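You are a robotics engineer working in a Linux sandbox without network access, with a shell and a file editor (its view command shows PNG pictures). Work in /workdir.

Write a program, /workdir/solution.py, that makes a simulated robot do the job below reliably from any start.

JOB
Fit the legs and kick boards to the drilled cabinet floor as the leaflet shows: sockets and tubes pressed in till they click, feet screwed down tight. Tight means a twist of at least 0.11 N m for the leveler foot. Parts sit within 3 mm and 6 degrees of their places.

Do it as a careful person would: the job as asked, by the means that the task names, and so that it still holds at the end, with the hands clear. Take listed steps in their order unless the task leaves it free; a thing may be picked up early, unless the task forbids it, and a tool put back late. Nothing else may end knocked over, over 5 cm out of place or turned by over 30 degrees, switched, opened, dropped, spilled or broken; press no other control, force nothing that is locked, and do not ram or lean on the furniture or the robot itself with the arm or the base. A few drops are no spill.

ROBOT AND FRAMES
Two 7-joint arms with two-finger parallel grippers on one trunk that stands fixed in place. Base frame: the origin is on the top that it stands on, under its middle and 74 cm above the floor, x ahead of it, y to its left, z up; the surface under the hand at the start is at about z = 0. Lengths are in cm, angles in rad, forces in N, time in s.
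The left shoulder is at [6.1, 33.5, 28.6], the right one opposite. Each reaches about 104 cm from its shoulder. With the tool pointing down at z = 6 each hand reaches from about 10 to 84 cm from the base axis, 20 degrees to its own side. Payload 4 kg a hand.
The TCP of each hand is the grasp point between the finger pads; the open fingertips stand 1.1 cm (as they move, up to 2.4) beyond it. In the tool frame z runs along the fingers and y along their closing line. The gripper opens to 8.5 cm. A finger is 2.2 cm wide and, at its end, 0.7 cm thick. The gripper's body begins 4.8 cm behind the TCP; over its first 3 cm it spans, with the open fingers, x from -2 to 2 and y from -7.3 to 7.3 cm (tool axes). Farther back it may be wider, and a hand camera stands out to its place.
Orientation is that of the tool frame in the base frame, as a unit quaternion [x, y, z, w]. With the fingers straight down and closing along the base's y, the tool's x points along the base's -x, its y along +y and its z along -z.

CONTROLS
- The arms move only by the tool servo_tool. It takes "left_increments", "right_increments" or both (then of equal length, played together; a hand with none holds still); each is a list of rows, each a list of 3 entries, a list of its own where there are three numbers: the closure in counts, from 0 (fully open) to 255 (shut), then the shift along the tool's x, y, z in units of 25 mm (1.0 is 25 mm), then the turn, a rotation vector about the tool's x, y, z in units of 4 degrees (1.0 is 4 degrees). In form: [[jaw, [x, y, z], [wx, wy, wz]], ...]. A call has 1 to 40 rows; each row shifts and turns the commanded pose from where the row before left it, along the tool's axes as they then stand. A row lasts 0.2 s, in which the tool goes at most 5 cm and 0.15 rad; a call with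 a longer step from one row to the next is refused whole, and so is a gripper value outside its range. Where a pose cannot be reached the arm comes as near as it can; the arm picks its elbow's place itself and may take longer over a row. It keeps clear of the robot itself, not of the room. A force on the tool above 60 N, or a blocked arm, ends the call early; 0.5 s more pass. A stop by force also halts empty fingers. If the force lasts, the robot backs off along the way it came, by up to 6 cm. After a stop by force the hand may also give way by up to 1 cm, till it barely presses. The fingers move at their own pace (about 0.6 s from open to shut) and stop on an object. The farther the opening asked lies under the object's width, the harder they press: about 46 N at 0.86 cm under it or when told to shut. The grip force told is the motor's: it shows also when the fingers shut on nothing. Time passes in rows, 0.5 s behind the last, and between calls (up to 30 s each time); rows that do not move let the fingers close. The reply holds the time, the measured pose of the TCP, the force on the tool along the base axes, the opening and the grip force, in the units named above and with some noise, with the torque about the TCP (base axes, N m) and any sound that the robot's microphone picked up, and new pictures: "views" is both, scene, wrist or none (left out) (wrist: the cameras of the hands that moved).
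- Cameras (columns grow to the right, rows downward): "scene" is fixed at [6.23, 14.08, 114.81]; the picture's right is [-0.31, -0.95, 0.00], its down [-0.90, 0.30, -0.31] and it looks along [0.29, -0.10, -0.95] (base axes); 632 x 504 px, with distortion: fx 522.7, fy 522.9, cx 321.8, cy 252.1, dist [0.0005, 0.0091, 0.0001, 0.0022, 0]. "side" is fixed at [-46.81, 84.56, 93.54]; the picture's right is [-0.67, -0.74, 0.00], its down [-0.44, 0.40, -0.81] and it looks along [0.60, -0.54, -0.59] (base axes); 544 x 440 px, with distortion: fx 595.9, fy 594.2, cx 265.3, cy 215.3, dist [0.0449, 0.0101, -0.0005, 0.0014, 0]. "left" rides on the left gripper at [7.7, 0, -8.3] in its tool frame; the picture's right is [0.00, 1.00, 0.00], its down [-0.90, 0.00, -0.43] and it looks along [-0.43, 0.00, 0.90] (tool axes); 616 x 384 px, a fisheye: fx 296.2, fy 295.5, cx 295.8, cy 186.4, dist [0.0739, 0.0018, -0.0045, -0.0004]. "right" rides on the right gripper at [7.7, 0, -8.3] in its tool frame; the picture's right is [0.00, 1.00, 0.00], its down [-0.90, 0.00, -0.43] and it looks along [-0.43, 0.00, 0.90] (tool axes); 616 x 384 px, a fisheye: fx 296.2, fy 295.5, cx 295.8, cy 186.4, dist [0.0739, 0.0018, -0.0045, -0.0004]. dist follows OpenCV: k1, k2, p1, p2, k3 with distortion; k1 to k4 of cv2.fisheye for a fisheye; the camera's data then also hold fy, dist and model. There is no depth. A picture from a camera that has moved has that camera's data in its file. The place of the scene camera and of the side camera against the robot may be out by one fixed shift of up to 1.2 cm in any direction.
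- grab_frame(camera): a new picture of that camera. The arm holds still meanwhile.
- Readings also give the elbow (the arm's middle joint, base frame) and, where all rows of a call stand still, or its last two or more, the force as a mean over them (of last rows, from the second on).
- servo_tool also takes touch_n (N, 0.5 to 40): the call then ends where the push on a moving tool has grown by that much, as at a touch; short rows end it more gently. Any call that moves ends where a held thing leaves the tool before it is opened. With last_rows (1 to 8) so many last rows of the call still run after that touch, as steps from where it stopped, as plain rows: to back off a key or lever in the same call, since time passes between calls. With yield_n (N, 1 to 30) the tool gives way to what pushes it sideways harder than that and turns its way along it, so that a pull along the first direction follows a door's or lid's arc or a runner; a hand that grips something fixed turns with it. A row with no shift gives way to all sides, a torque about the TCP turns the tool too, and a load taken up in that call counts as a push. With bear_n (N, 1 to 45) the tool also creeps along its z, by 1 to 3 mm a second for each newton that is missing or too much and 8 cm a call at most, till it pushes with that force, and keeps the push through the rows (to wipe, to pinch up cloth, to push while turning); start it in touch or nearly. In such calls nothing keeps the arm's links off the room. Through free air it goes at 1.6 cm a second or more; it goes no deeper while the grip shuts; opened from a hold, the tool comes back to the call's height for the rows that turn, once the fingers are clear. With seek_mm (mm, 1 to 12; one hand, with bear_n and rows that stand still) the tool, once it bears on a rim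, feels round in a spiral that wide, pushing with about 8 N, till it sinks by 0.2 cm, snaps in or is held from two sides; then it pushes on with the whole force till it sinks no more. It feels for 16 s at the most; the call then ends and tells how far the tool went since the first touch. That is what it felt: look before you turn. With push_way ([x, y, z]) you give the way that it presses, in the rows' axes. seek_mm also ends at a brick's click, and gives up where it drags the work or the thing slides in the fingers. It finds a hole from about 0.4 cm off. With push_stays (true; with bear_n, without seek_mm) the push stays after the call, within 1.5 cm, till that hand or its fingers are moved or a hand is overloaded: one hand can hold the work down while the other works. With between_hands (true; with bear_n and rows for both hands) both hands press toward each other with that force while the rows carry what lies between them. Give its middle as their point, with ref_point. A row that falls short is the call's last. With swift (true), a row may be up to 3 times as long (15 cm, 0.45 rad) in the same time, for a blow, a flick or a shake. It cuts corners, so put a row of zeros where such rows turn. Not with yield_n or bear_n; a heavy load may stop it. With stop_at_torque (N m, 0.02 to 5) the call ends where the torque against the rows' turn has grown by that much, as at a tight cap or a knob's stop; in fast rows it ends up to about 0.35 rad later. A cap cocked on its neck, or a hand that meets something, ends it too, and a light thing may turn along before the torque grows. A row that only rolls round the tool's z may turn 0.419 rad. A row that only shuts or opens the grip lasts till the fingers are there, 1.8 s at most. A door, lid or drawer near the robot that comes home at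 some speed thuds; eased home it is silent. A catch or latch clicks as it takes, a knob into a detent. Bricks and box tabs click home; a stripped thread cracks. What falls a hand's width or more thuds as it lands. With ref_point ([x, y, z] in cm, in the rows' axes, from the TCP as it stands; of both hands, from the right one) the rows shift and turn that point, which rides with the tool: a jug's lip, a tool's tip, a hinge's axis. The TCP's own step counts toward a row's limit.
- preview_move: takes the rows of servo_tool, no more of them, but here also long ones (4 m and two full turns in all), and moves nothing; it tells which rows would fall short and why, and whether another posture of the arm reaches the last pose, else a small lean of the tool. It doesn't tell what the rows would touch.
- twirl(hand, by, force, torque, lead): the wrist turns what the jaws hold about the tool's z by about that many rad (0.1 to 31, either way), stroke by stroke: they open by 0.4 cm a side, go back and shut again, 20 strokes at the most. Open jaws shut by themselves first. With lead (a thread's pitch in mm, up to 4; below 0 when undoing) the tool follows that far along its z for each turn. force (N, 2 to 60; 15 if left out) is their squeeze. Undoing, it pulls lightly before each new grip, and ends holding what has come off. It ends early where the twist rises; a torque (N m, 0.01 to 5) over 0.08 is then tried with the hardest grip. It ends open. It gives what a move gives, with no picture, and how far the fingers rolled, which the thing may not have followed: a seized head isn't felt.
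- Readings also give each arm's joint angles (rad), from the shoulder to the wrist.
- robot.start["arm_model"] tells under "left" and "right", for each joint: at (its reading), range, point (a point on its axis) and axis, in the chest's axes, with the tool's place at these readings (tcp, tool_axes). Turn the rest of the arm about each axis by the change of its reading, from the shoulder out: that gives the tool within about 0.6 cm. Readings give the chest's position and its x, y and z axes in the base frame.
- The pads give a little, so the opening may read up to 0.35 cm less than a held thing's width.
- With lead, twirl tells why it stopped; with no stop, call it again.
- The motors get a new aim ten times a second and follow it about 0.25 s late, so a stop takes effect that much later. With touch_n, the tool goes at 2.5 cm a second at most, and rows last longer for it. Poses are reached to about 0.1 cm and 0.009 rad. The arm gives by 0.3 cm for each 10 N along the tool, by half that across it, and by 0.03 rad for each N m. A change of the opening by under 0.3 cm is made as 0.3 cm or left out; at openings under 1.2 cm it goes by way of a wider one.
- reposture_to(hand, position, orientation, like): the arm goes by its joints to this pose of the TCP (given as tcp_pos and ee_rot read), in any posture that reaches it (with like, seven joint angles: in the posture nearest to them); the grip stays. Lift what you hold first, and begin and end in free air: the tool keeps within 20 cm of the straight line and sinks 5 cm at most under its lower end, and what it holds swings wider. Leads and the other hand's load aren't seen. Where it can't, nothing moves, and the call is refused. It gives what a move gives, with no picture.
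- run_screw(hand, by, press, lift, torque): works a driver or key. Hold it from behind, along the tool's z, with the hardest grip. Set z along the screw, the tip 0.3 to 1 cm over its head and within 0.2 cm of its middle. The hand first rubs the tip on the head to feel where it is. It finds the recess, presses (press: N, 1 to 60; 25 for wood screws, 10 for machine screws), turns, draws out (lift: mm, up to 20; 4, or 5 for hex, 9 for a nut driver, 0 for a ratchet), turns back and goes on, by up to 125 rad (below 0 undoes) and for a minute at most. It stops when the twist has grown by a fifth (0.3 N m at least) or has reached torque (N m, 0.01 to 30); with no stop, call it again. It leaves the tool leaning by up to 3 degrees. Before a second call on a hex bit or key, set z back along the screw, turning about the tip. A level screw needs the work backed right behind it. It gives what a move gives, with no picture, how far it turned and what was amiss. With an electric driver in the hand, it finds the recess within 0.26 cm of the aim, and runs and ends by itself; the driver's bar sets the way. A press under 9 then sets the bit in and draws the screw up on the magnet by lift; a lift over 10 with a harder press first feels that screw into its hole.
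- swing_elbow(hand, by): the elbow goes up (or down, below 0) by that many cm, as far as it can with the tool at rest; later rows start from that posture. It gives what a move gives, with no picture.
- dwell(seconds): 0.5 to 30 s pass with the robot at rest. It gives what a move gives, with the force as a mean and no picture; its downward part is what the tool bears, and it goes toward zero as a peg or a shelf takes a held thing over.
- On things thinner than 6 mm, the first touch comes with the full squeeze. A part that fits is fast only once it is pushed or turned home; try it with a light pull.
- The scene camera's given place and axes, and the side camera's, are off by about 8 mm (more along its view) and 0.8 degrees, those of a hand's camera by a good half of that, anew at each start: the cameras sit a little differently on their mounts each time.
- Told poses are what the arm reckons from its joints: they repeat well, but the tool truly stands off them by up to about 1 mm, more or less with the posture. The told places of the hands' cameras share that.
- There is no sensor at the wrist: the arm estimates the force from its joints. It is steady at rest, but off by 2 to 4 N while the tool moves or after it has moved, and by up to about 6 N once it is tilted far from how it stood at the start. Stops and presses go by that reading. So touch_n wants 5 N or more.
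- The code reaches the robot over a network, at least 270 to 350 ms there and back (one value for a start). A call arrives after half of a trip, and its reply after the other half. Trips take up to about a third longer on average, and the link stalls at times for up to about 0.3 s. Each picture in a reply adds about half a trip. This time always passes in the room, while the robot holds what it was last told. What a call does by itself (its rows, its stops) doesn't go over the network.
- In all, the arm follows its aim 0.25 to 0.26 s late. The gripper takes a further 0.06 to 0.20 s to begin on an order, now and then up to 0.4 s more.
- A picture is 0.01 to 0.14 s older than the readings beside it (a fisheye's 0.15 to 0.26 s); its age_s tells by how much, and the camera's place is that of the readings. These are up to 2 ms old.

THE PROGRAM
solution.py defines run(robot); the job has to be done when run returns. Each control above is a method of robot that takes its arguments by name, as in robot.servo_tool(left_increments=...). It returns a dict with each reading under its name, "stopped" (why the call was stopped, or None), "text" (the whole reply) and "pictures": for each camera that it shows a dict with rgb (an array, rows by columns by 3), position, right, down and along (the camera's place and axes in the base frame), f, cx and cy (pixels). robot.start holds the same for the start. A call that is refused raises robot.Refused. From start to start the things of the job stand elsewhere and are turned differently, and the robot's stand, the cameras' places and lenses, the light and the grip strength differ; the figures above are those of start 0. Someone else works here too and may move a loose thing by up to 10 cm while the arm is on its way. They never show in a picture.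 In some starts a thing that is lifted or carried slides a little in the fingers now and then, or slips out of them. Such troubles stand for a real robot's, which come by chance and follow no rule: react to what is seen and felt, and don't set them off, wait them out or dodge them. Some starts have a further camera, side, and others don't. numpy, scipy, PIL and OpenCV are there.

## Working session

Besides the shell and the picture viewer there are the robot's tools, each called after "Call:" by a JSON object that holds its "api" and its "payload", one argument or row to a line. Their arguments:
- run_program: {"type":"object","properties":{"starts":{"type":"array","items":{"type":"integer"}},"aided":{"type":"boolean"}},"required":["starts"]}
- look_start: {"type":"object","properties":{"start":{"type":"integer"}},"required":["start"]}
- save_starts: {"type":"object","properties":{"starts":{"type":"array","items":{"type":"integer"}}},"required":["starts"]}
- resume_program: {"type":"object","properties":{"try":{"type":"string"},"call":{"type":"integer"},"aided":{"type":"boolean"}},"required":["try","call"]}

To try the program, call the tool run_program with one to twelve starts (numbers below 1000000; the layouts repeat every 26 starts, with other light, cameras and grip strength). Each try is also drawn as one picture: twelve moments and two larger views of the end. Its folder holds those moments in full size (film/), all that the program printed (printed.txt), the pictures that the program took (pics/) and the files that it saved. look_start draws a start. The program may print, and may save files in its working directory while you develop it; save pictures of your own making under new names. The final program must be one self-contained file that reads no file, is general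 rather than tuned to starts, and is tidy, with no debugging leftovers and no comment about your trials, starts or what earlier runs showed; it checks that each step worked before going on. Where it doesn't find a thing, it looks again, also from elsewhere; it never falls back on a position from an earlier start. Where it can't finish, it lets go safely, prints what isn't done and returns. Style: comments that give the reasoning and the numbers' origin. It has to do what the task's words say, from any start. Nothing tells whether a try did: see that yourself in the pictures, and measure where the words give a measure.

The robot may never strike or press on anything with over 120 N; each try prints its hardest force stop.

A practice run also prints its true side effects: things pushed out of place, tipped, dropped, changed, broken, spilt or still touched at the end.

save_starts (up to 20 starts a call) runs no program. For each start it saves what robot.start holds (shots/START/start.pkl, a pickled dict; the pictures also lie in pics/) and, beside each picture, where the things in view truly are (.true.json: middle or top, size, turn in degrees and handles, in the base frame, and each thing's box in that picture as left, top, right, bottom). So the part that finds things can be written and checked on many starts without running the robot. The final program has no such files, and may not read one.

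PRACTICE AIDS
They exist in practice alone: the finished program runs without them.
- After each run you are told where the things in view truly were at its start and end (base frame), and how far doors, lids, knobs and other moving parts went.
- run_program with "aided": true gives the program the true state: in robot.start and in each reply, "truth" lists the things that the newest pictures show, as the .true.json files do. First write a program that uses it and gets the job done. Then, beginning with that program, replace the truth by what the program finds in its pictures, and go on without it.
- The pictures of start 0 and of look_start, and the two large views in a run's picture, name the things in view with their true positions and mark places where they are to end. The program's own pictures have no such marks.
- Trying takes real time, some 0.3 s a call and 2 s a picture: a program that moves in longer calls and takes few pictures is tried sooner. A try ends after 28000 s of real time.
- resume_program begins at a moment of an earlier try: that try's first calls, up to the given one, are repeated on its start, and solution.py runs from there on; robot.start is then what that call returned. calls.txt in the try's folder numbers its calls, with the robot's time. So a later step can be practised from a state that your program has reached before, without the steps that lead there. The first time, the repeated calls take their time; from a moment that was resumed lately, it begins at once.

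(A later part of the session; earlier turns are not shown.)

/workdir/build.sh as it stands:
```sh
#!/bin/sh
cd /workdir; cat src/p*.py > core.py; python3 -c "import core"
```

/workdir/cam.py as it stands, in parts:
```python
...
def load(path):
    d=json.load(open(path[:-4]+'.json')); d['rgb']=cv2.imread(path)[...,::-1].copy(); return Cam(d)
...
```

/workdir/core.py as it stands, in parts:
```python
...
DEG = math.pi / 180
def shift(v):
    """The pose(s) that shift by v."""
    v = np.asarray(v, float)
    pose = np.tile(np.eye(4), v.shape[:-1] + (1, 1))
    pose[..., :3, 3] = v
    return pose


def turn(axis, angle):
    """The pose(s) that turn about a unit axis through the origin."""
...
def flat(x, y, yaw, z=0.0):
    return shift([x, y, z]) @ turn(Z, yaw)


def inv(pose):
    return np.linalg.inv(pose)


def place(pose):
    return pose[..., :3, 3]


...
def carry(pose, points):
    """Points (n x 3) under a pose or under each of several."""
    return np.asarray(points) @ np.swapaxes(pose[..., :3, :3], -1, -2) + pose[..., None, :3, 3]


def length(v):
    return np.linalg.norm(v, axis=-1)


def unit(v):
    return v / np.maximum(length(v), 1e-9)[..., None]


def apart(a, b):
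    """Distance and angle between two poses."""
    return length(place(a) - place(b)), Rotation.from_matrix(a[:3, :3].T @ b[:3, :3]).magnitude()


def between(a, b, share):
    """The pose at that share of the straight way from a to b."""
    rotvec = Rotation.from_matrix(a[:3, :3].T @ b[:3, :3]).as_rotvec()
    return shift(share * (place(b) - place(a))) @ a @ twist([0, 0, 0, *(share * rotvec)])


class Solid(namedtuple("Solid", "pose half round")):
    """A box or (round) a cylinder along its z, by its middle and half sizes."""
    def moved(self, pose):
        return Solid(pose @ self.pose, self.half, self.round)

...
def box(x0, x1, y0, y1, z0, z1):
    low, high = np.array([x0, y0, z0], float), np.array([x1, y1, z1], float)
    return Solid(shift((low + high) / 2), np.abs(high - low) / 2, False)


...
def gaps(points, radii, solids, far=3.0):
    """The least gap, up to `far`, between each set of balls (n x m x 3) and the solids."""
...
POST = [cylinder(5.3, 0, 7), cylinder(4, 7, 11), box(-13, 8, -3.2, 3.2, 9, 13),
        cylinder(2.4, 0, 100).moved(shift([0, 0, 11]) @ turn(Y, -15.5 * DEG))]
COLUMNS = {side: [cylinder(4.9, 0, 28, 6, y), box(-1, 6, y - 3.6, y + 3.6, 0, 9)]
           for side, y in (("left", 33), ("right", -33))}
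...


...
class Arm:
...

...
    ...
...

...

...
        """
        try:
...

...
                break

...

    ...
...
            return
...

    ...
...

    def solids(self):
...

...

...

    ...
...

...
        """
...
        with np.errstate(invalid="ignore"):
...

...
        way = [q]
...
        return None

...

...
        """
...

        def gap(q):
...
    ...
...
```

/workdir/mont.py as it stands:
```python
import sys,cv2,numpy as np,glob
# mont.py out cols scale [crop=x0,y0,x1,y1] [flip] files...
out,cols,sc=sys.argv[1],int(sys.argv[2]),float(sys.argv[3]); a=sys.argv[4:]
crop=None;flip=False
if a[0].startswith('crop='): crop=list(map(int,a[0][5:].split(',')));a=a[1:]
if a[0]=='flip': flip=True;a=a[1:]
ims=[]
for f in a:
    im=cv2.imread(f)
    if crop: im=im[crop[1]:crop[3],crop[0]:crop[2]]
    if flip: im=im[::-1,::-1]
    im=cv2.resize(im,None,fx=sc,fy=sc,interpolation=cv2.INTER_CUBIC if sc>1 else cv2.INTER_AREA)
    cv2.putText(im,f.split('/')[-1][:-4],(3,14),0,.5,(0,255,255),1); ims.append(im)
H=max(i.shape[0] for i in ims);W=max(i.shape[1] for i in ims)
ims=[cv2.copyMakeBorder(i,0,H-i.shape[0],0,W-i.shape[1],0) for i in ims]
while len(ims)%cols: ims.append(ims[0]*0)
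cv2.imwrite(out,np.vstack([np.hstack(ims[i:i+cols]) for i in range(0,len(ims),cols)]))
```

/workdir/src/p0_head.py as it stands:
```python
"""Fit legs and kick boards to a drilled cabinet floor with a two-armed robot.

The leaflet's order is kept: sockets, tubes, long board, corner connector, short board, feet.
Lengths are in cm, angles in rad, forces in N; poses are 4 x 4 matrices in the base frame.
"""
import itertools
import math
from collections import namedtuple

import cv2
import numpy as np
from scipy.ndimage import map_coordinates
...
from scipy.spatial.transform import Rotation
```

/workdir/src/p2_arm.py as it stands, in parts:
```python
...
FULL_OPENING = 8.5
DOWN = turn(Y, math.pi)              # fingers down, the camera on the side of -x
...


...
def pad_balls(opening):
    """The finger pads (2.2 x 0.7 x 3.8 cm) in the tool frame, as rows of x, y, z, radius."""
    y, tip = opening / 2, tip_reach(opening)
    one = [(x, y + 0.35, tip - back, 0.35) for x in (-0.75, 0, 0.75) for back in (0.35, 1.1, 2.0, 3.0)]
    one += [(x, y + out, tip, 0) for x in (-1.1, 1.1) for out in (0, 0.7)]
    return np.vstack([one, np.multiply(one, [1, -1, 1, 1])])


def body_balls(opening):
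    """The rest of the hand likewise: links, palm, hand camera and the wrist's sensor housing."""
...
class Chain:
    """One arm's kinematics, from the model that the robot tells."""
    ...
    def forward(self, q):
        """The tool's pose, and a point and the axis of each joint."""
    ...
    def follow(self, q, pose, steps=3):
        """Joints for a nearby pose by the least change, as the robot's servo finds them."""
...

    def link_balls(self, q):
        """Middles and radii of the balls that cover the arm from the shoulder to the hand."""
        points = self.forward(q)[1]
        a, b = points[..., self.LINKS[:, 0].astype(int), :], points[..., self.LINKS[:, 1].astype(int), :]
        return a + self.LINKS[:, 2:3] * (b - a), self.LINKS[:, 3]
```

View /workdir/v/a.png

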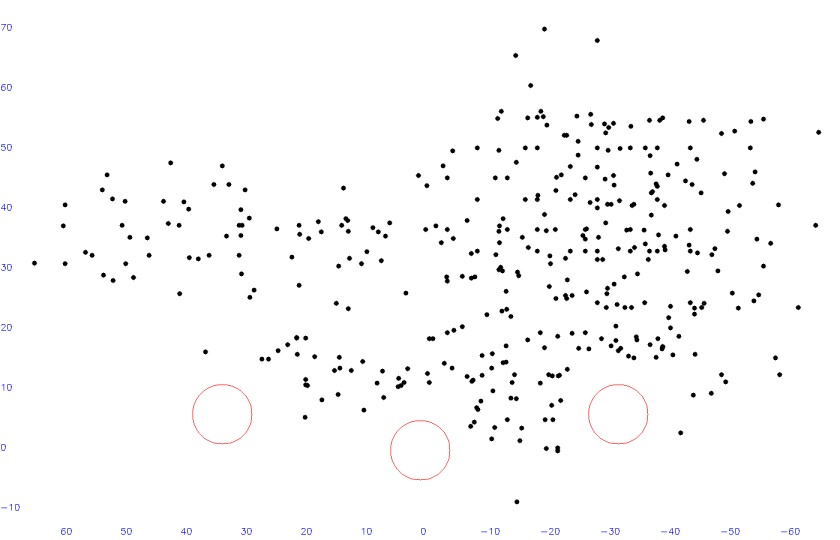

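```bash
cd /workdir && python3 - <<'E'
s=open('src/p0_head.py').read()
s=s.replace("from scipy.spatial.transform","from scipy.sparse.csgraph import dijkstra\nfrom scipy.spatial.transform")
open('src/p0_head.py','w').write(s)
s=open('src/p2_arm.py').read()
s=s.replace("""CAMERA = np.array([7.7, 0, -8.3])    # the hand camera's place in the tool frame
""","""# The hand camera in the tool frame: x to the picture's right, y down it, z along the view.
CAMERA = shift([7.7, 0, -8.3]) @ turn(Y, -math.asin(0.43)) @ turn(Z, math.pi / 2)
""")
s=s.replace("""    def link_balls(self, q):
        \"\"\"Middles and radii of the balls that cover the arm from the shoulder to the hand.\"\"\"
        points = self.forward(q)[1]
        a, b = points[..., self.LINKS[:, 0].astype(int), :], points[..., self.LINKS[:, 1].astype(int), :]
        return a + self.LINKS[:, 2:3] * (b - a), self.LINKS[:, 3]
""","""    def link_balls(self, q):
        \"\"\"Middles and radii of the balls that cover the arm from the shoulder to the hand.\"\"\"
        points = self.forward(q)[1]
        a, b = points[..., self.LINKS[:, 0].astype(int), :], points[..., self.LINKS[:, 1].astype(int), :]
        return a + self.LINKS[:, 2:3] * (b - a), self.LINKS[:, 3]
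""")
open('src/p2_arm.py','w').write(s)
E
cat > src/p4_motion.py <<'E'


# ======================================================================== moving an arm

class Setback(Exception):
    """A step went otherwise than planned; the job looks again and tries anew."""


STILL = [0.0, 0.0, 0.0]
ELBOW_ROOM = 0.12                    # joints are planned this far from their ends
WAY_GAP = 2.5                        # free moves keep this far from all that is known


class Arm:
    """One arm: its readings, its moves, and the ways that it can take between solids."""

    def __init__(self, robot, side):
        self.robot, self.side, self.chain = robot, side, Chain(robot.start, side)
        self.mount = np.eye(4)       # the camera's true pose in the frame of its told one
        self.opening = FULL_OPENING  # as last asked for
        self.load = None             # the thing in the fingers ...
        self.hold = None             # ... and its pose in the tool frame
        self.dice = np.random.default_rng(0)
        self.read(robot.start)
        self.aim = self.tool

    # ---------------------------------------------------------------- calls to the robot

    def read(self, reply):
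        self.tool = shift(reply[f"{self.side}_tcp_pos"])
        self.tool[:3, :3] = Rotation.from_quat(reply[f"{self.side}_ee_rot"]).as_matrix()
        self.q = np.array(reply[f"{self.side}_joint angles"])
        self.force = np.array(reply[f"{self.side}_contact_force"])
        self.torque = np.array(reply[f"{self.side}_wrist_torque"])
        self.width = reply[f"{self.side}_gripper_width"]
        self.stopped, self.text = reply.get("stopped"), reply.get("text", "")
        if self.load:
            self.load.pose = self.tool @ self.hold

    def call(self, control, aim, **arguments):
        """Run a control that is meant to end at the aim.

        Rows add to the commanded pose, which the tool follows to 0.1 cm; after a stop or a push
        the robot goes on from where the tool stands.
        """
        try:
            self.read(getattr(self.robot, control)(**arguments))
        except self.robot.Refused as refusal:
            raise Setback(f"the {self.side} arm refuses a move: {refusal}") from None
        distance, angle = apart(aim, self.tool)
        self.aim = aim if not self.stopped and distance < 0.25 and angle < 0.02 else self.tool

    def rows(self, steps, **options):
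        """Play steps (poses, each in the frame of the one before) with the opening last asked for."""
        jaw = round(255 * (1 - self.opening / FULL_OPENING))
        for first in range(0, len(steps), 40):
            aim, rows = self.aim, []
            for step in steps[first:first + 40]:
                aim = aim @ step
                rows.append([jaw, (place(step) / 2.5).tolist(),
                             (Rotation.from_matrix(step[:3, :3]).as_rotvec() / (4 * DEG)).tolist()])
            self.call("servo_tool", aim, **{f"{self.side}_increments": rows}, **options)
            if self.stopped:
                break

    def line(self, goal, pace=2.5, **options):
        """Go straight to a pose, by `pace` cm a row; true if nothing stopped the tool."""
        distance, angle = apart(self.aim, goal)
        count = max(1, math.ceil(distance / pace), math.ceil(angle / 0.12))
        poses = [between(self.aim, goal, i / count) for i in range(count + 1)]
        self.rows([inv(a) @ b for a, b in zip(poses, poses[1:])], **options)
        return not self.stopped

    def fingers(self, opening):
        self.opening = opening
        self.rows([np.eye(4)])

    def repose(self, q):
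        """Go by the joints; the robot wants the tool near the straight line, so long ways are halved."""
        way = place(self.chain.forward(np.linspace(self.q, q, 15))[0])
        along = unit(way[-1] - way[0])
        aside = way - way[0] - np.clip((way - way[0]) @ along, 0, length(way[-1] - way[0]))[:, None] * along
        if length(aside).max() > 16 or way[:, 2].min() < min(way[0, 2], way[-1, 2]) - 3.5:
            self.repose((self.q + q) / 2)
            self.repose(q)
            return
        goal = self.chain.forward(q)[0]
        self.call("reposture_to", goal, hand=self.side, position=place(goal).tolist(),
                  orientation=Rotation.from_matrix(goal[:3, :3]).as_quat().tolist(), like=q.tolist())
        if self.stopped:
            raise Setback(f"the {self.side} arm was stopped on its way: {self.stopped}")

    # ---------------------------------------------------------------- room for the arm

    def hand_balls(self, opening=None):
        opening = self.width if opening is None else opening
        return np.vstack([pad_balls(opening), body_balls(opening)])

    def balls(self):
        """Middles and radii of the balls that cover the whole arm as it stands."""
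        (links, radii), hand = self.chain.link_balls(self.q), self.hand_balls()
        return np.vstack([links, carry(self.tool, hand[:, :3])]), np.concatenate([radii, hand[:, 3]])

    def solids(self):
        """The arm as an obstacle to the other one."""
        middles, radii = self.balls()
        tip = place(self.tool @ shift([0, 0, -3]))
        return [Solid(shift(middle), np.full(3, radius), True)
                for middle, radius in [*zip(middles[radii > 2.9], radii[radii > 2.9]), (tip, 7.5)]]

    def link_gaps(self, q, solids):
        """The links' gap from the solids, the table and, from the elbow on, the arm's own column."""
        middles, radii = self.chain.link_balls(q)
        return np.minimum.reduce([gaps(middles[:, 2:], radii[2:], solids),
                                  gaps(middles[:, 5:], radii[5:], COLUMNS[self.side]),
                                  (middles[..., 2] - radii).min(1)])

    def hand_gaps(self, tools, hand, solids):
        """The gap of balls that ride with the tool from the solids, the table and the arm's column."""
        middles = carry(tools, hand[:, :3])
        return np.minimum(gaps(middles, hand[:, 3], solids + COLUMNS[self.side] + [self.shoulder()]),
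                          (middles[..., 2] - hand[:, 3]).min(1))

    def shoulder(self):
        return Solid(shift([*self.chain.points[0, :2], 30]), np.array([7.0, 7.0, 7.0]), True)

    def postures(self, tools, solids, start=None):
        """For each tool pose the best joints and their cost (infinite where there are none).

        Dear are: a long way from `start`, a joint near its end, a straight wrist or elbow (where
        the joints race), a leaning elbow, and links close to something.
        """
        q = self.chain.postures(tools)
        with np.errstate(invalid="ignore"):
            room, bend = self.chain.room(q), np.minimum(np.abs(q[..., 5]), q[..., 3])
            cost = (0.4 * np.abs(q - (self.q if start is None else start)).max(-1) + 0.3 * np.abs(q[..., 2])
                    + 3 * np.maximum(0.4 - room, 0) + 4 * np.maximum(0.6 - bend, 0))
            cost = np.where((room > ELBOW_ROOM) & (bend > 0.25), cost, np.inf)
        some = np.isfinite(cost)
        if some.any():
            gap = self.link_gaps(q[some], solids)
            cost[some] += np.where(gap > 1.0, 0.5 * (3 - gap), np.inf)
        rows, best = np.arange(len(q)), cost.argmin(1)
        return q[rows, best], cost[rows, best]

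    def track(self, q, goal, solids):
        """The joints after a straight move of the tool from posture q, or None if it is not to be made."""
        start = self.chain.forward(q)[0]
        distance, angle = apart(start, goal)
        way = [q]
        for share in np.linspace(0, 1, 2 + int(distance / 2 + angle / 0.1))[1:]:
            way.append(self.chain.follow(way[-1], between(start, goal, share)))
        way = np.array(way)
        if (apart(self.chain.forward(way[-1])[0], goal)[0] < 0.05 and self.chain.room(way).min() > 0.05
                and np.abs(np.diff(way, axis=0)).max() < 0.35 and self.link_gaps(way, solids).min() > 0.5):
            return way[-1]
        return None

    def route(self, goal, solids):
        """Corners of a free way through joint space from here to the goal posture, or None.

        The corners are drawn from the two ends lifted straight up and from random postures between
        them; the shortest chain is checked leg by leg until one is free.
        """
        hand = self.hand_balls()
        if self.load:
            hand = np.vstack([hand, np.c_[carry(self.hold, balls(self.load.kind)),
                                          np.zeros(len(balls(self.load.kind)))]])

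        def gap(q):
            tools = self.chain.forward(q)[0]
            lowest = (carry(tools, hand[:, :3])[..., 2] - hand[:, 3]).min(1)
            return np.minimum(self.link_gaps(q, solids), self.hand_gaps(tools, hand, solids)), lowest

        nodes = [self.q, goal]
        for q in (self.q, goal):
            for _ in range(4):
                q = self.chain.follow(q, shift([0, 0, 6]) @ self.chain.forward(q)[0], 5)
                nodes.append(q)
        share = self.dice.random((60, 1))
        nodes += list(nodes[4] + share * (nodes[8] - nodes[4]) + self.dice.normal(0, 0.35, (60, 7)))
        nodes = np.array(nodes)
        clear, lowest = gap(nodes)
        # Ends that are near something excuse a way as near; low flat things are flown over in any case.
        least, floor = min(WAY_GAP, *(clear[:2] - 0.3)), min(10, *(lowest[:2] - 1))
        good = (clear > least) & (lowest > floor) & (self.chain.room(nodes) > 0.05)
        good[:2] = True
        nodes = nodes[good]
        cost = np.abs(nodes[:, None] - nodes).max(-1) + 0.4           # a halt costs as much as 0.4 rad
        checked = set()
        for _ in range(150):
            total, before = dijkstra(cost, indices=1, return_predecessors=True)
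            if not np.isfinite(total[0]):
                break
            way = [0]
            while way[-1] != 1:
                way.append(before[way[-1]])
            for a, b in zip(way, way[1:]):
                if (a, b) not in checked:
                    clear, lowest = gap(np.linspace(nodes[a], nodes[b], int(cost[a, b] / 0.03)))
                    if clear.min() < least or lowest.min() < floor:
                        cost[a, b] = cost[b, a] = np.inf
                        break
                    checked.add((a, b))
            else:
                return nodes[way[1:]]
        return None

    def travel(self, goal, solids):
        """Take a free way to the goal posture."""
        way = self.route(goal, solids)
        if way is None:
            raise Setback(f"the {self.side} arm finds no free way")
        for q in way:
            self.repose(q)
E
./build.sh
cat > devlib.py <<'E'
# development only: fake robot start + logging wrapper
import pickle, numpy as np
class FakeRobot:
    class Refused(Exception): pass
    def __init__(s,i): s.start=pickle.load(open(f'/workdir/shots/{i}/start.pkl','rb'))
E
python3 - <<'E'
from core import *
from devlib import *
import time
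r=FakeRobot(0)
L,R=Arm(r,'left'),Arm(r,'right')
p=r.start['pictures']['left']; print((L.tool@CAMERA).round(3)); print(p['right'],p['down'],p['along'],p['position'])
def cam_pose(x,y,z,head,tilt):
    # camera at x,y,z; picture's up toward the heading; tilted that way from straight down
    return flat(x,y,head*DEG,z)@turn(Y,-tilt*DEG)@turn(X,math.pi)@turn(Z,math.pi/2)
print(cam_pose(0,0,0,0,25.46).round(3))
sol=POST+[box(-30,120,-120,120,0,29).moved(shift([50,0,0]))]
for arm,sg in ((R,-1),(L,1)):
  for x,y,z in [(42,12,45),(35,48,45),(20,10,45),(12,58,45),(50,30,45),(25,55,50)]:
    out=[]
    for head in range(-180,180,45):
        T=np.array([cam_pose(x,sg*y,z,head,t)@inv(CAMERA) for t in (0,10,25)])
        q,c=arm.postures(T,POST,start=None); out.append((head,c.round(1).tolist()))
    print(arm.side,x,sg*y,out)
E
```

```text
[[-0.     0.903  0.43  46.15 ]
 [ 1.     0.     0.     7.58 ]
 [-0.     0.43  -0.903 38.46 ]
 [ 0.     0.     0.     1.   ]]
[-3.0e-04  1.0e+00 -1.7e-03] [0.9031 0.001  0.4295] [ 0.4295 -0.0014 -0.9031] [46.12  7.54 38.47]
[[ 0.    -0.903  0.43   0.   ]
 [-1.    -0.    -0.     0.   ]
 [ 0.    -0.43  -0.903  0.   ]
 [ 0.     0.     0.     1.   ]]
right 42 -12 [(-180, [inf, inf, inf]), (-135, [inf, inf, inf]), (-90, [1.9, 2.1, 2.3]), (-45, [1.4, 1.2, 1.2]), (0, [1.3, 1.2, 1.2]), (45, [0.7, 0.7, 1.7]), (90, [0.8, 0.8, 0.8]), (135, [0.9, 1.1, 1.2])]
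right 35 -48 [(-180, [2.2, inf, inf]), (-135, [1.6, 1.5, 1.6]), (-90, [1.4, 1.2, 1.2]), (-45, [1.2, 1.5, 1.9]), (0, [1.0, 1.3, 1.9]), (45, [1.1, 1.2, 1.3]), (90, [1.3, 1.6, 1.9]), (135, [1.9, inf, inf])]
right 20 -10 [(-180, [0.7, 0.9, 1.3]), (-135, [1.4, 1.6, inf]), (-90, [2.3, 2.3, inf]), (-45, [1.7, 1.5, 1.5]), (0, [1.4, 1.2, 1.4]), (45, [1.3, 1.8, inf]), (90, [0.7, 1.0, 1.5]), (135, [0.6, 0.7, 0.7])]
right 12 -58 [(-180, [1.8, 1.5, 1.6]), (-135, [1.4, 1.2, 1.5]), (-90, [1.4, 1.8, inf]), (-45, [1.4, 1.8, 2.6]), (0, [1.5, 1.5, 1.7]), (45, [1.6, 1.9, 2.2]), (90, [2.3, 2.4, inf]), (135, [2.4, 2.3, 2.9])]
right 50 -30 [(-180, [inf, inf, inf]), (-135, [inf, inf, inf]), (-90, [1.6, 1.3, 1.4]), (-45, [1.4, 1.2, 1.1]), (0, [1.0, 1.0, 2.2]), (45, [0.9, 0.9, 1.0]), (90, [1.0, 1.0, 1.0]), (135, [1.7, inf, inf])]
right 25 -55 [(-180, [2.1, 2.4, 2.8]), (-135, [1.6, 1.4, 1.6]), (-90, [1.4, 1.2, 1.3]), (-45, [1.2, 1.2, 1.9]), (0, [1.3, 1.3, 1.4]), (45, [1.6, 1.7, 1.9]), (90, [2.1, inf, inf]), (135, [inf, inf, inf])]
left 42 12 [(-180, [inf, inf, inf]), (-135, [0.3, 0.4, 0.6]), (-90, [0.4, 0.4, 0.5]), (-45, [0.8, 0.7, 1.3]), (0, [1.4, 1.1, 1.1]), (45, [1.3, 1.2, 1.2]), (90, [1.9, 2.1, 2.3]), (135, [inf, inf, inf])]
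left 35 48 [(-180, [2.2, inf, inf]), (-135, [1.2, inf, inf]), (-90, [0.6, 0.8, 1.1]), (-45, [0.5, 0.5, 0.6]), (0, [0.6, 0.7, 1.2]), (45, [1.2, 1.4, 1.8]), (90, [1.3, 1.1, 1.2]), (135, [1.6, 1.5, 1.6])]
left 20 10 [(-180, [0.3, 0.6, 0.7]), (-135, [0.3, 0.4, 0.4]), (-90, [0.5, 0.8, 1.3]), (-45, [1.4, 1.7, inf]), (0, [1.3, 1.2, 1.4]), (45, [1.7, 1.4, 1.5]), (90, [2.2, 2.3, inf]), (135, [0.9, 1.1, inf])]
left 12 58 [(-180, [1.7, 1.5, 1.5]), (-135, [2.2, 2.3, 3.0]), (-90, [1.6, 1.7, inf]), (-45, [0.9, 1.1, 1.5]), (0, [0.8, 0.9, 0.9]), (45, [0.9, 1.1, 1.9]), (90, [1.4, 1.7, inf]), (135, [1.3, 1.2, 1.4])]
left 50 30 [(-180, [inf, inf, inf]), (-135, [1.1, inf, inf]), (-90, [0.3, 0.3, 0.4]), (-45, [0.5, 0.4, 0.5]), (0, [1.0, 1.1, 2.1]), (45, [1.3, 1.1, 1.0]), (90, [1.5, 1.3, 1.4]), (135, [inf, inf, inf])]
left 25 55 [(-180, [2.1, 2.4, 2.9]), (-135, [inf, inf, inf]), (-90, [1.3, inf, inf]), (-45, [0.8, 1.0, 1.2]), (0, [0.6, 0.6, 0.7]), (45, [0.9, 0.9, 1.3]), (90, [1.4, 1.1, 1.3]), (135, [1.5, 1.4, 1.5])]
```

```bash
cd /workdir && cat > solution.py <<'E'
import sys; sys.path.insert(0,'/workdir')
from core import *
import pickle
def camera_at(x,y,z,head,tilt):
    return flat(x,y,head,z)@turn(Y,-tilt)@turn(X,math.pi)@turn(Z,math.pi/2)
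def run(robot):
    arms={s:Arm(robot,s) for s in ('left','right')}
    other={'left':'right','right':'left'}
    slab=[box(-60,120,-120,120,0,29)]
    truth={}
    def note(r):
        for t in r.get('truth',[]): truth[(t['name'],tuple(t['centre']))]=t
    note(robot.start)
    def solids(a,low=None): return POST+COLUMNS[other[a.side]]+arms[other[a.side]].solids()+(slab if low is None else low)
    data=[]
    def snap(a,tag):
        r=robot.grab_frame(camera=a.side); note(r)
        p=dict(r['pictures'][a.side])
        data.append(dict(tag=tag,side=a.side,picture=p,q={s:b.q for s,b in arms.items()},tool={s:b.tool for s,b in arms.items()},width={s:b.width for s,b in arms.items()}))
    def go(a,tools,sol,linksol=None):
        q,c=a.postures(np.array(tools),linksol or sol)
        c=c+np.where(a.hand_gaps(np.array(tools),a.hand_balls(),sol)>2,0,np.inf)+0.05*np.arange(len(c))
        i=c.argmin()
        if not np.isfinite(c[i]): print('no posture'); return False
        t0=a.robot_t if hasattr(a,'robot_t') else 0
        w=a.route(q[i],sol)
        if w is None: print('no route'); return False
        for x in w: a.repose(x)
        d,an=apart(a.aim,a.tool)
        print(a.side,len(w),a.text.split('\n')[0][:60],'q err',np.abs(a.q-q[i]).max().round(3),'err',(place(a.tool)-place(tools[i])).round(2),round(an/DEG,2))
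        return True
    for a in arms.values():
        back=unit(a.chain.points[0]*[1,1,0]-place(a.tool)*[1,1,0])
        a.line(shift(6*back+[0,0,max(0,35-a.tool[2,3])])@a.tool,4)
        print(a.side,a.tool[:3,3],a.stopped)
    # the slab must not count for the links near the shoulder
    slab=[box(22,120,-120,120,0,29)]
    def park(a):
        sg=1 if a.side=='left' else -1
        q=np.array([sg*0.9,-0.1,0,1.55,0,1.6,0])*a.chain.signs
        a.travel(q,solids(a,known))
    known=None
    park(arms['left'])
    for s,sg in (('right',-1),('left',1)):
        a=arms[s]
        for x,y,h in [(18,58,70),(38,42,10),(42,12,-30),(16,12,-110)]:
            if go(a,[camera_at(x,sg*y,45,sg*(h+dh)*DEG,t*DEG)@inv(CAMERA) for t in (0,10) for dh in (0,-20,20)],solids(a)): snap(a,'survey')
        f=[t for t in truth.values() if 'floor' in t['name']][0]
        c=np.array(f['centre']); b=math.atan2(c[1]-sg*33.5,c[0]-6)
        for dh in (-75,0,75):
            T=[]
            for e in (0,15,-15,30,-30):
                h=b+(dh+e)*DEG
                T.append(camera_at(c[0],c[1],1.8,h,0)@shift([0,3,-40])@inv(CAMERA))
            if go(a,T,solids(a,[box(22,120,-120,120,0,26)])): snap(a,'calib')
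        known=[box(22,120,-120,120,0,26)]
        if s=='right': park(a)
    pickle.dump(dict(data=data,truth=list(truth.values()),start={k:v for k,v in robot.start.items() if k!='pictures'}),open('survey.pkl','wb'))
E
python3 - <<'E'
from core import *
from devlib import *
r=FakeRobot(0)
for s,sg in (('left',1),('right',-1)):
    a=Arm(r,s); print(a.chain.signs, a.chain.forward(np.array([sg*0.9,-0.1,0,1.55,0,1.6,0])*a.chain.signs)[0].round(2))
E
```

```text
[-1.  1.  1.  1.  1.  1.  1.] [[ 0.62  0.78  0.06 24.63]
 [ 0.78 -0.62  0.07 56.28]
 [ 0.09 -0.   -1.   43.42]
 [ 0.    0.    0.    1.  ]]
[ 1.  1. -1.  1. -1.  1. -1.] [[  0.62  -0.78   0.06  24.64]
 [ -0.78  -0.62  -0.07 -56.29]
 [  0.09   0.    -1.    43.42]
 [  0.     0.     0.     1.  ]]
```

Call:
{"api": "run_program", "payload": {
  "starts": [0,8],
  "aided": true
}}

```text
start 0: the program ran to its end; ended at 92 s after 35 calls; force stops 0; side effects: none; picture: runs/008_start0/film.png
truly, at the start (base frame, cm): drilled cabinet floor middle [26.2, 2.4, 0.9], turned 88.0 degrees; long kick board middle [35.4, 45.5, 4.5], turned -36.0 degrees; short kick board middle [37.5, 30.2, 4.5], turned 180.0 degrees; corner connector middle [36.9, 23.9, 4.5], turned -124.0 degrees; leveler socket middle [25.3, -22.6, 2.2], turned 46.0 degrees; leveler socket middle [35.7, -42.6, 2.1], turned 89.0 degrees; leveler socket middle [41.8, -19.5, 2.3], turned -90.0 degrees; leveler socket middle [50.4, -19.5, 2.3], turned -90.0 degrees; leveler tube middle [5.1, -20.8, 1.4], turned -64.0 degrees; leveler tube middle [45.8, 0.3, 1.4], turned 138.0 degrees; leveler tube middle [45.9, -41.3, 1.4], turned -36.0 degrees; leveler tube middle [53.8, -31.4, 4.6], turned 49.0 degrees; leveler foot middle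 [55.0, -39.9, 1.7], turned -106.0 degrees; leveler foot middle [45.2, -30.8, 1.7], turned 144.0 degrees; leveler foot middle [8.2, -10.1, 1.7], turned -164.0 degrees; leveler foot middle [24.5, -47.3, 1.7], turned 69.0 degrees
truly, at the end (base frame, cm): drilled cabinet floor middle [26.2, 2.4, 0.9], turned 88.0 degrees; long kick board middle [35.4, 45.5, 4.5], turned -36.0 degrees; short kick board middle [37.5, 30.2, 4.5], turned 180.0 degrees; corner connector middle [36.9, 23.9, 4.5], turned -124.0 degrees; leveler socket middle [25.3, -22.6, 2.2], turned 46.0 degrees; leveler socket middle [35.7, -42.6, 2.1], turned 89.0 degrees; leveler socket middle [41.8, -19.5, 2.3], turned -90.0 degrees; leveler socket middle [50.4, -19.5, 2.3], turned -90.0 degrees; leveler tube middle [5.1, -20.8, 1.4], turned -64.0 degrees; leveler tube middle [45.8, 0.3, 1.4], turned 138.0 degrees; leveler tube middle [45.9, -41.3, 1.4], turned -36.0 degrees; leveler tube middle [53.8, -31.4, 4.6], turned 49.0 degrees; leveler foot middle [55.0, -39.9, 1.7], turned -106.0 degrees; leveler foot middle [45.2, -30.8, 1.7], turned 144.0 degrees; leveler foot middle [8.2, -10.1, 1.7], turned -164.0 degrees; leveler foot middle [24.5, -47.3, 1.7], turned 69.0 degrees
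left [48.48 10.44 35.02] None
right [ 31.51 -27.89  34.94] None
right 1 t: 19.1 q err 0.026 err [ 0.03  0.01 -0.01] 0.28
right 1 t: 22.3 q err 0.033 err [0.07 0.01 0.01] 0.21
right 1 t: 25.9 q err 0.028 err [0.01 0.06 0.05] 0.14
right 1 t: 30.4 q err 0.01 err [-0.06  0.04 -0.02] 0.2
right 1 t: 40.8 q err 0.108 err [-0.04  0.03  0.03] 0.43
right 1 t: 44.0 q err 0.055 err [ 0.04  0.03 -0.02] 0.12
right 1 t: 53.5 q err 0.035 err [-0.02  0.    0.03] 0.09
left 1 t: 63.5 q err 0.007 err [-0.    0.01  0.02] 0.21
left 1 t: 66.7 q err 0.007 err [ 0.04 -0.06 -0.04] 0.24
left 1 t: 70.0 q err 0.043 err [ 0.01 -0.07  0.  ] 0.27
left 1 t: 74.5 q err 0.005 err [0.01 0.01 0.03] 0.34
left 1 t: 77.7 q err 0.031 err [-0.01 -0.06  0.02] 0.21
left 1 t: 81.6 q err 0.009 err [ 0.01 -0.04 -0.02] 0.17
left 1 t: 90.9 q err 0.176 err [0.   0.   0.04] 0.2

start 8: the program ran to its end; ended at 89 s after 35 calls; force stops 0; side effects: none; picture: runs/008_start8/film.png
truly, at the start (base frame, cm): drilled cabinet floor middle [28.9, -4.4, 0.9], turned -48.0 degrees; long kick board middle [5.5, 19.2, 4.5], turned -135.0 degrees; short kick board middle [13.7, 13.4, 4.5], turned 54.0 degrees; corner connector middle [35.8, -27.1, 4.5], turned 41.0 degrees; leveler socket middle [8.6, -16.0, 2.1], turned -173.0 degrees; leveler socket middle [18.6, -39.6, 2.1], turned 167.0 degrees; leveler socket middle [52.5, -24.4, 2.3], turned 46.0 degrees; leveler socket middle [56.5, -13.5, 2.3], turned -45.0 degrees; leveler tube middle [26.1, -31.1, 1.4], turned 31.0 degrees; leveler tube middle [50.0, -31.3, 4.6], turned -45.0 degrees; leveler tube middle [55.0, -47.2, 1.4], turned -84.0 degrees; leveler tube middle [42.5, -19.6, 1.4], turned 137.0 degrees; leveler foot middle [68.3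, -29.5, 1.7], turned 55.0 degrees; leveler foot middle [35.2, -56.1, 1.7], turned 172.0 degrees; leveler foot middle [36.8, -45.0, 1.7], turned -150.0 degrees; leveler foot middle [70.2, -20.7, 1.7], turned -20.0 degrees
truly, at the end (base frame, cm): drilled cabinet floor middle [28.9, -4.4, 0.9], turned -48.0 degrees; long kick board middle [5.5, 19.2, 4.5], turned -135.0 degrees; short kick board middle [13.7, 13.4, 4.5], turned 54.0 degrees; corner connector middle [35.8, -27.1, 4.5], turned 41.0 degrees; leveler socket middle [8.6, -16.0, 2.1], turned -173.0 degrees; leveler socket middle [18.6, -39.6, 2.1], turned 167.0 degrees; leveler socket middle [52.5, -24.4, 2.3], turned 46.0 degrees; leveler socket middle [56.5, -13.5, 2.3], turned -45.0 degrees; leveler tube middle [26.1, -31.1, 1.4], turned 31.0 degrees; leveler tube middle [50.0, -31.3, 4.6], turned -45.0 degrees; leveler tube middle [55.0, -47.2, 1.4], turned -84.0 degrees; leveler tube middle [42.5, -19.6, 1.4], turned 137.0 degrees; leveler foot middle [68.3, -29.5, 1.7], turned 55.0 degrees; leveler foot middle [35.2, -56.1, 1.7], turned 172.0 degrees; leveler foot middle [36.8, -45.0, 1.7], turned -150.0 degrees; leveler foot middle [70.2, -20.7, 1.7], turned -20.0 degrees
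left [4.939e+01 1.000e-02 3.498e+01] None
right [ 45.36 -52.86  35.02] None
right 1 t: 14.4 q err 0.081 err [-0.02  0.02 -0.01] 0.11
right 1 t: 17.8 q err 0.047 err [-0.01  0.03 -0.02] 0.25
right 1 t: 20.7 q err 0.037 err [-0.06  0.06  0.02] 0.26
right 1 t: 28.0 q err 0.012 err [0.01 0.01 0.01] 0.34
right 1 t: 38.2 q err 0.03 err [-0.02 -0.    0.01] 0.28
right 1 t: 41.2 q err 0.06 err [-0.   -0.05  0.  ] 0.19
right 1 t: 51.1 q err 0.004 err [-0.01 -0.02  0.01] 0.3
left 1 t: 61.2 q err 0.02 err [ 0.08 -0.05  0.  ] 0.23
left 1 t: 64.4 q err 0.01 err [ 0.02 -0.08 -0.07] 0.24
left 1 t: 67.8 q err 0.068 err [ 0.01 -0.1  -0.05] 0.37
left 1 t: 72.3 q err 0.018 err [-0.08  0.01  0.08] 0.2
left 1 t: 75.5 q err 0.049 err [-0.03 -0.04  0.  ] 0.13
left 1 t: 79.5 q err 0.028 err [-0.05 -0.05 -0.02] 0.17
left 1 t: 88.5 q err 0.091 err [ 0.   -0.01  0.01] 0.45
```

```bash
cd /workdir; ls runs/008_start0 runs/008_start0/pics | head -60; python3 mont.py v/a.png 4 0.66 $(ls runs/008_start0/pics/*.png | grep -v 000_)
```

```text
runs/008_start0:
calls.txt
film
film.png
pics
printed.txt
solution.py
survey.pkl

runs/008_start0/pics:
000_left.json
000_left.png
000_right.json
000_right.png
000_scene.json
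000_scene.png
000_side.json
000_side.png
007_right.json
007_right.png
009_right.json
009_right.png
012_right.json
012_right.png
014_right.json
014_right.png
018_right.json
018_right.png
021_right.json
021_right.png
025_right.json
025_right.png
029_left.json
029_left.png
032_left.json
032_left.png
034_left.json
034_left.png
037_left.json
037_left.png
039_left.json
039_left.png
042_left.json
042_left.png
046_left.json
046_left.png
```

View /workdir/v/a.png

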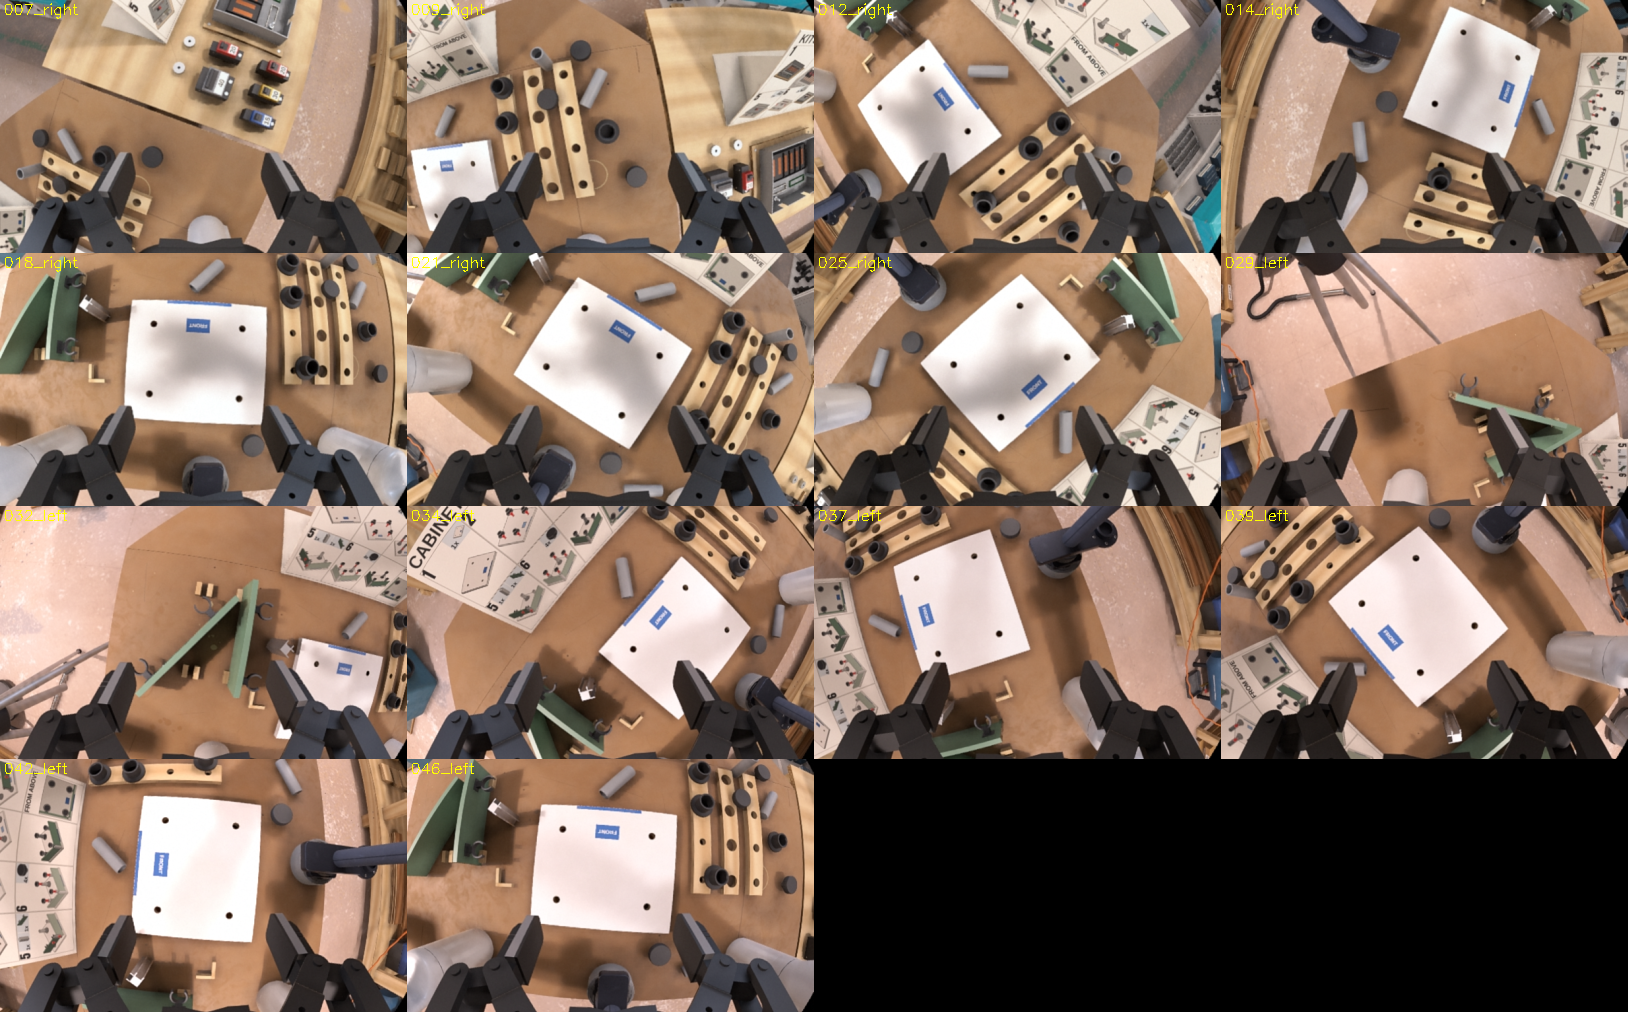

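```bash
cd /workdir && sed -i 's/\[(18,58,70),(38,42,10)/[(27,54,150),(38,42,10)/' solution.py && sed -i "s/^        print(a.side,len(w)/        if len(w)>1: print(a.side,len(w)/; s/^        print(a.side,a.tool\[:3,3\],a.stopped)/        pass/" solution.py && cp solution.py collect.py
```

```text
(no output)
```

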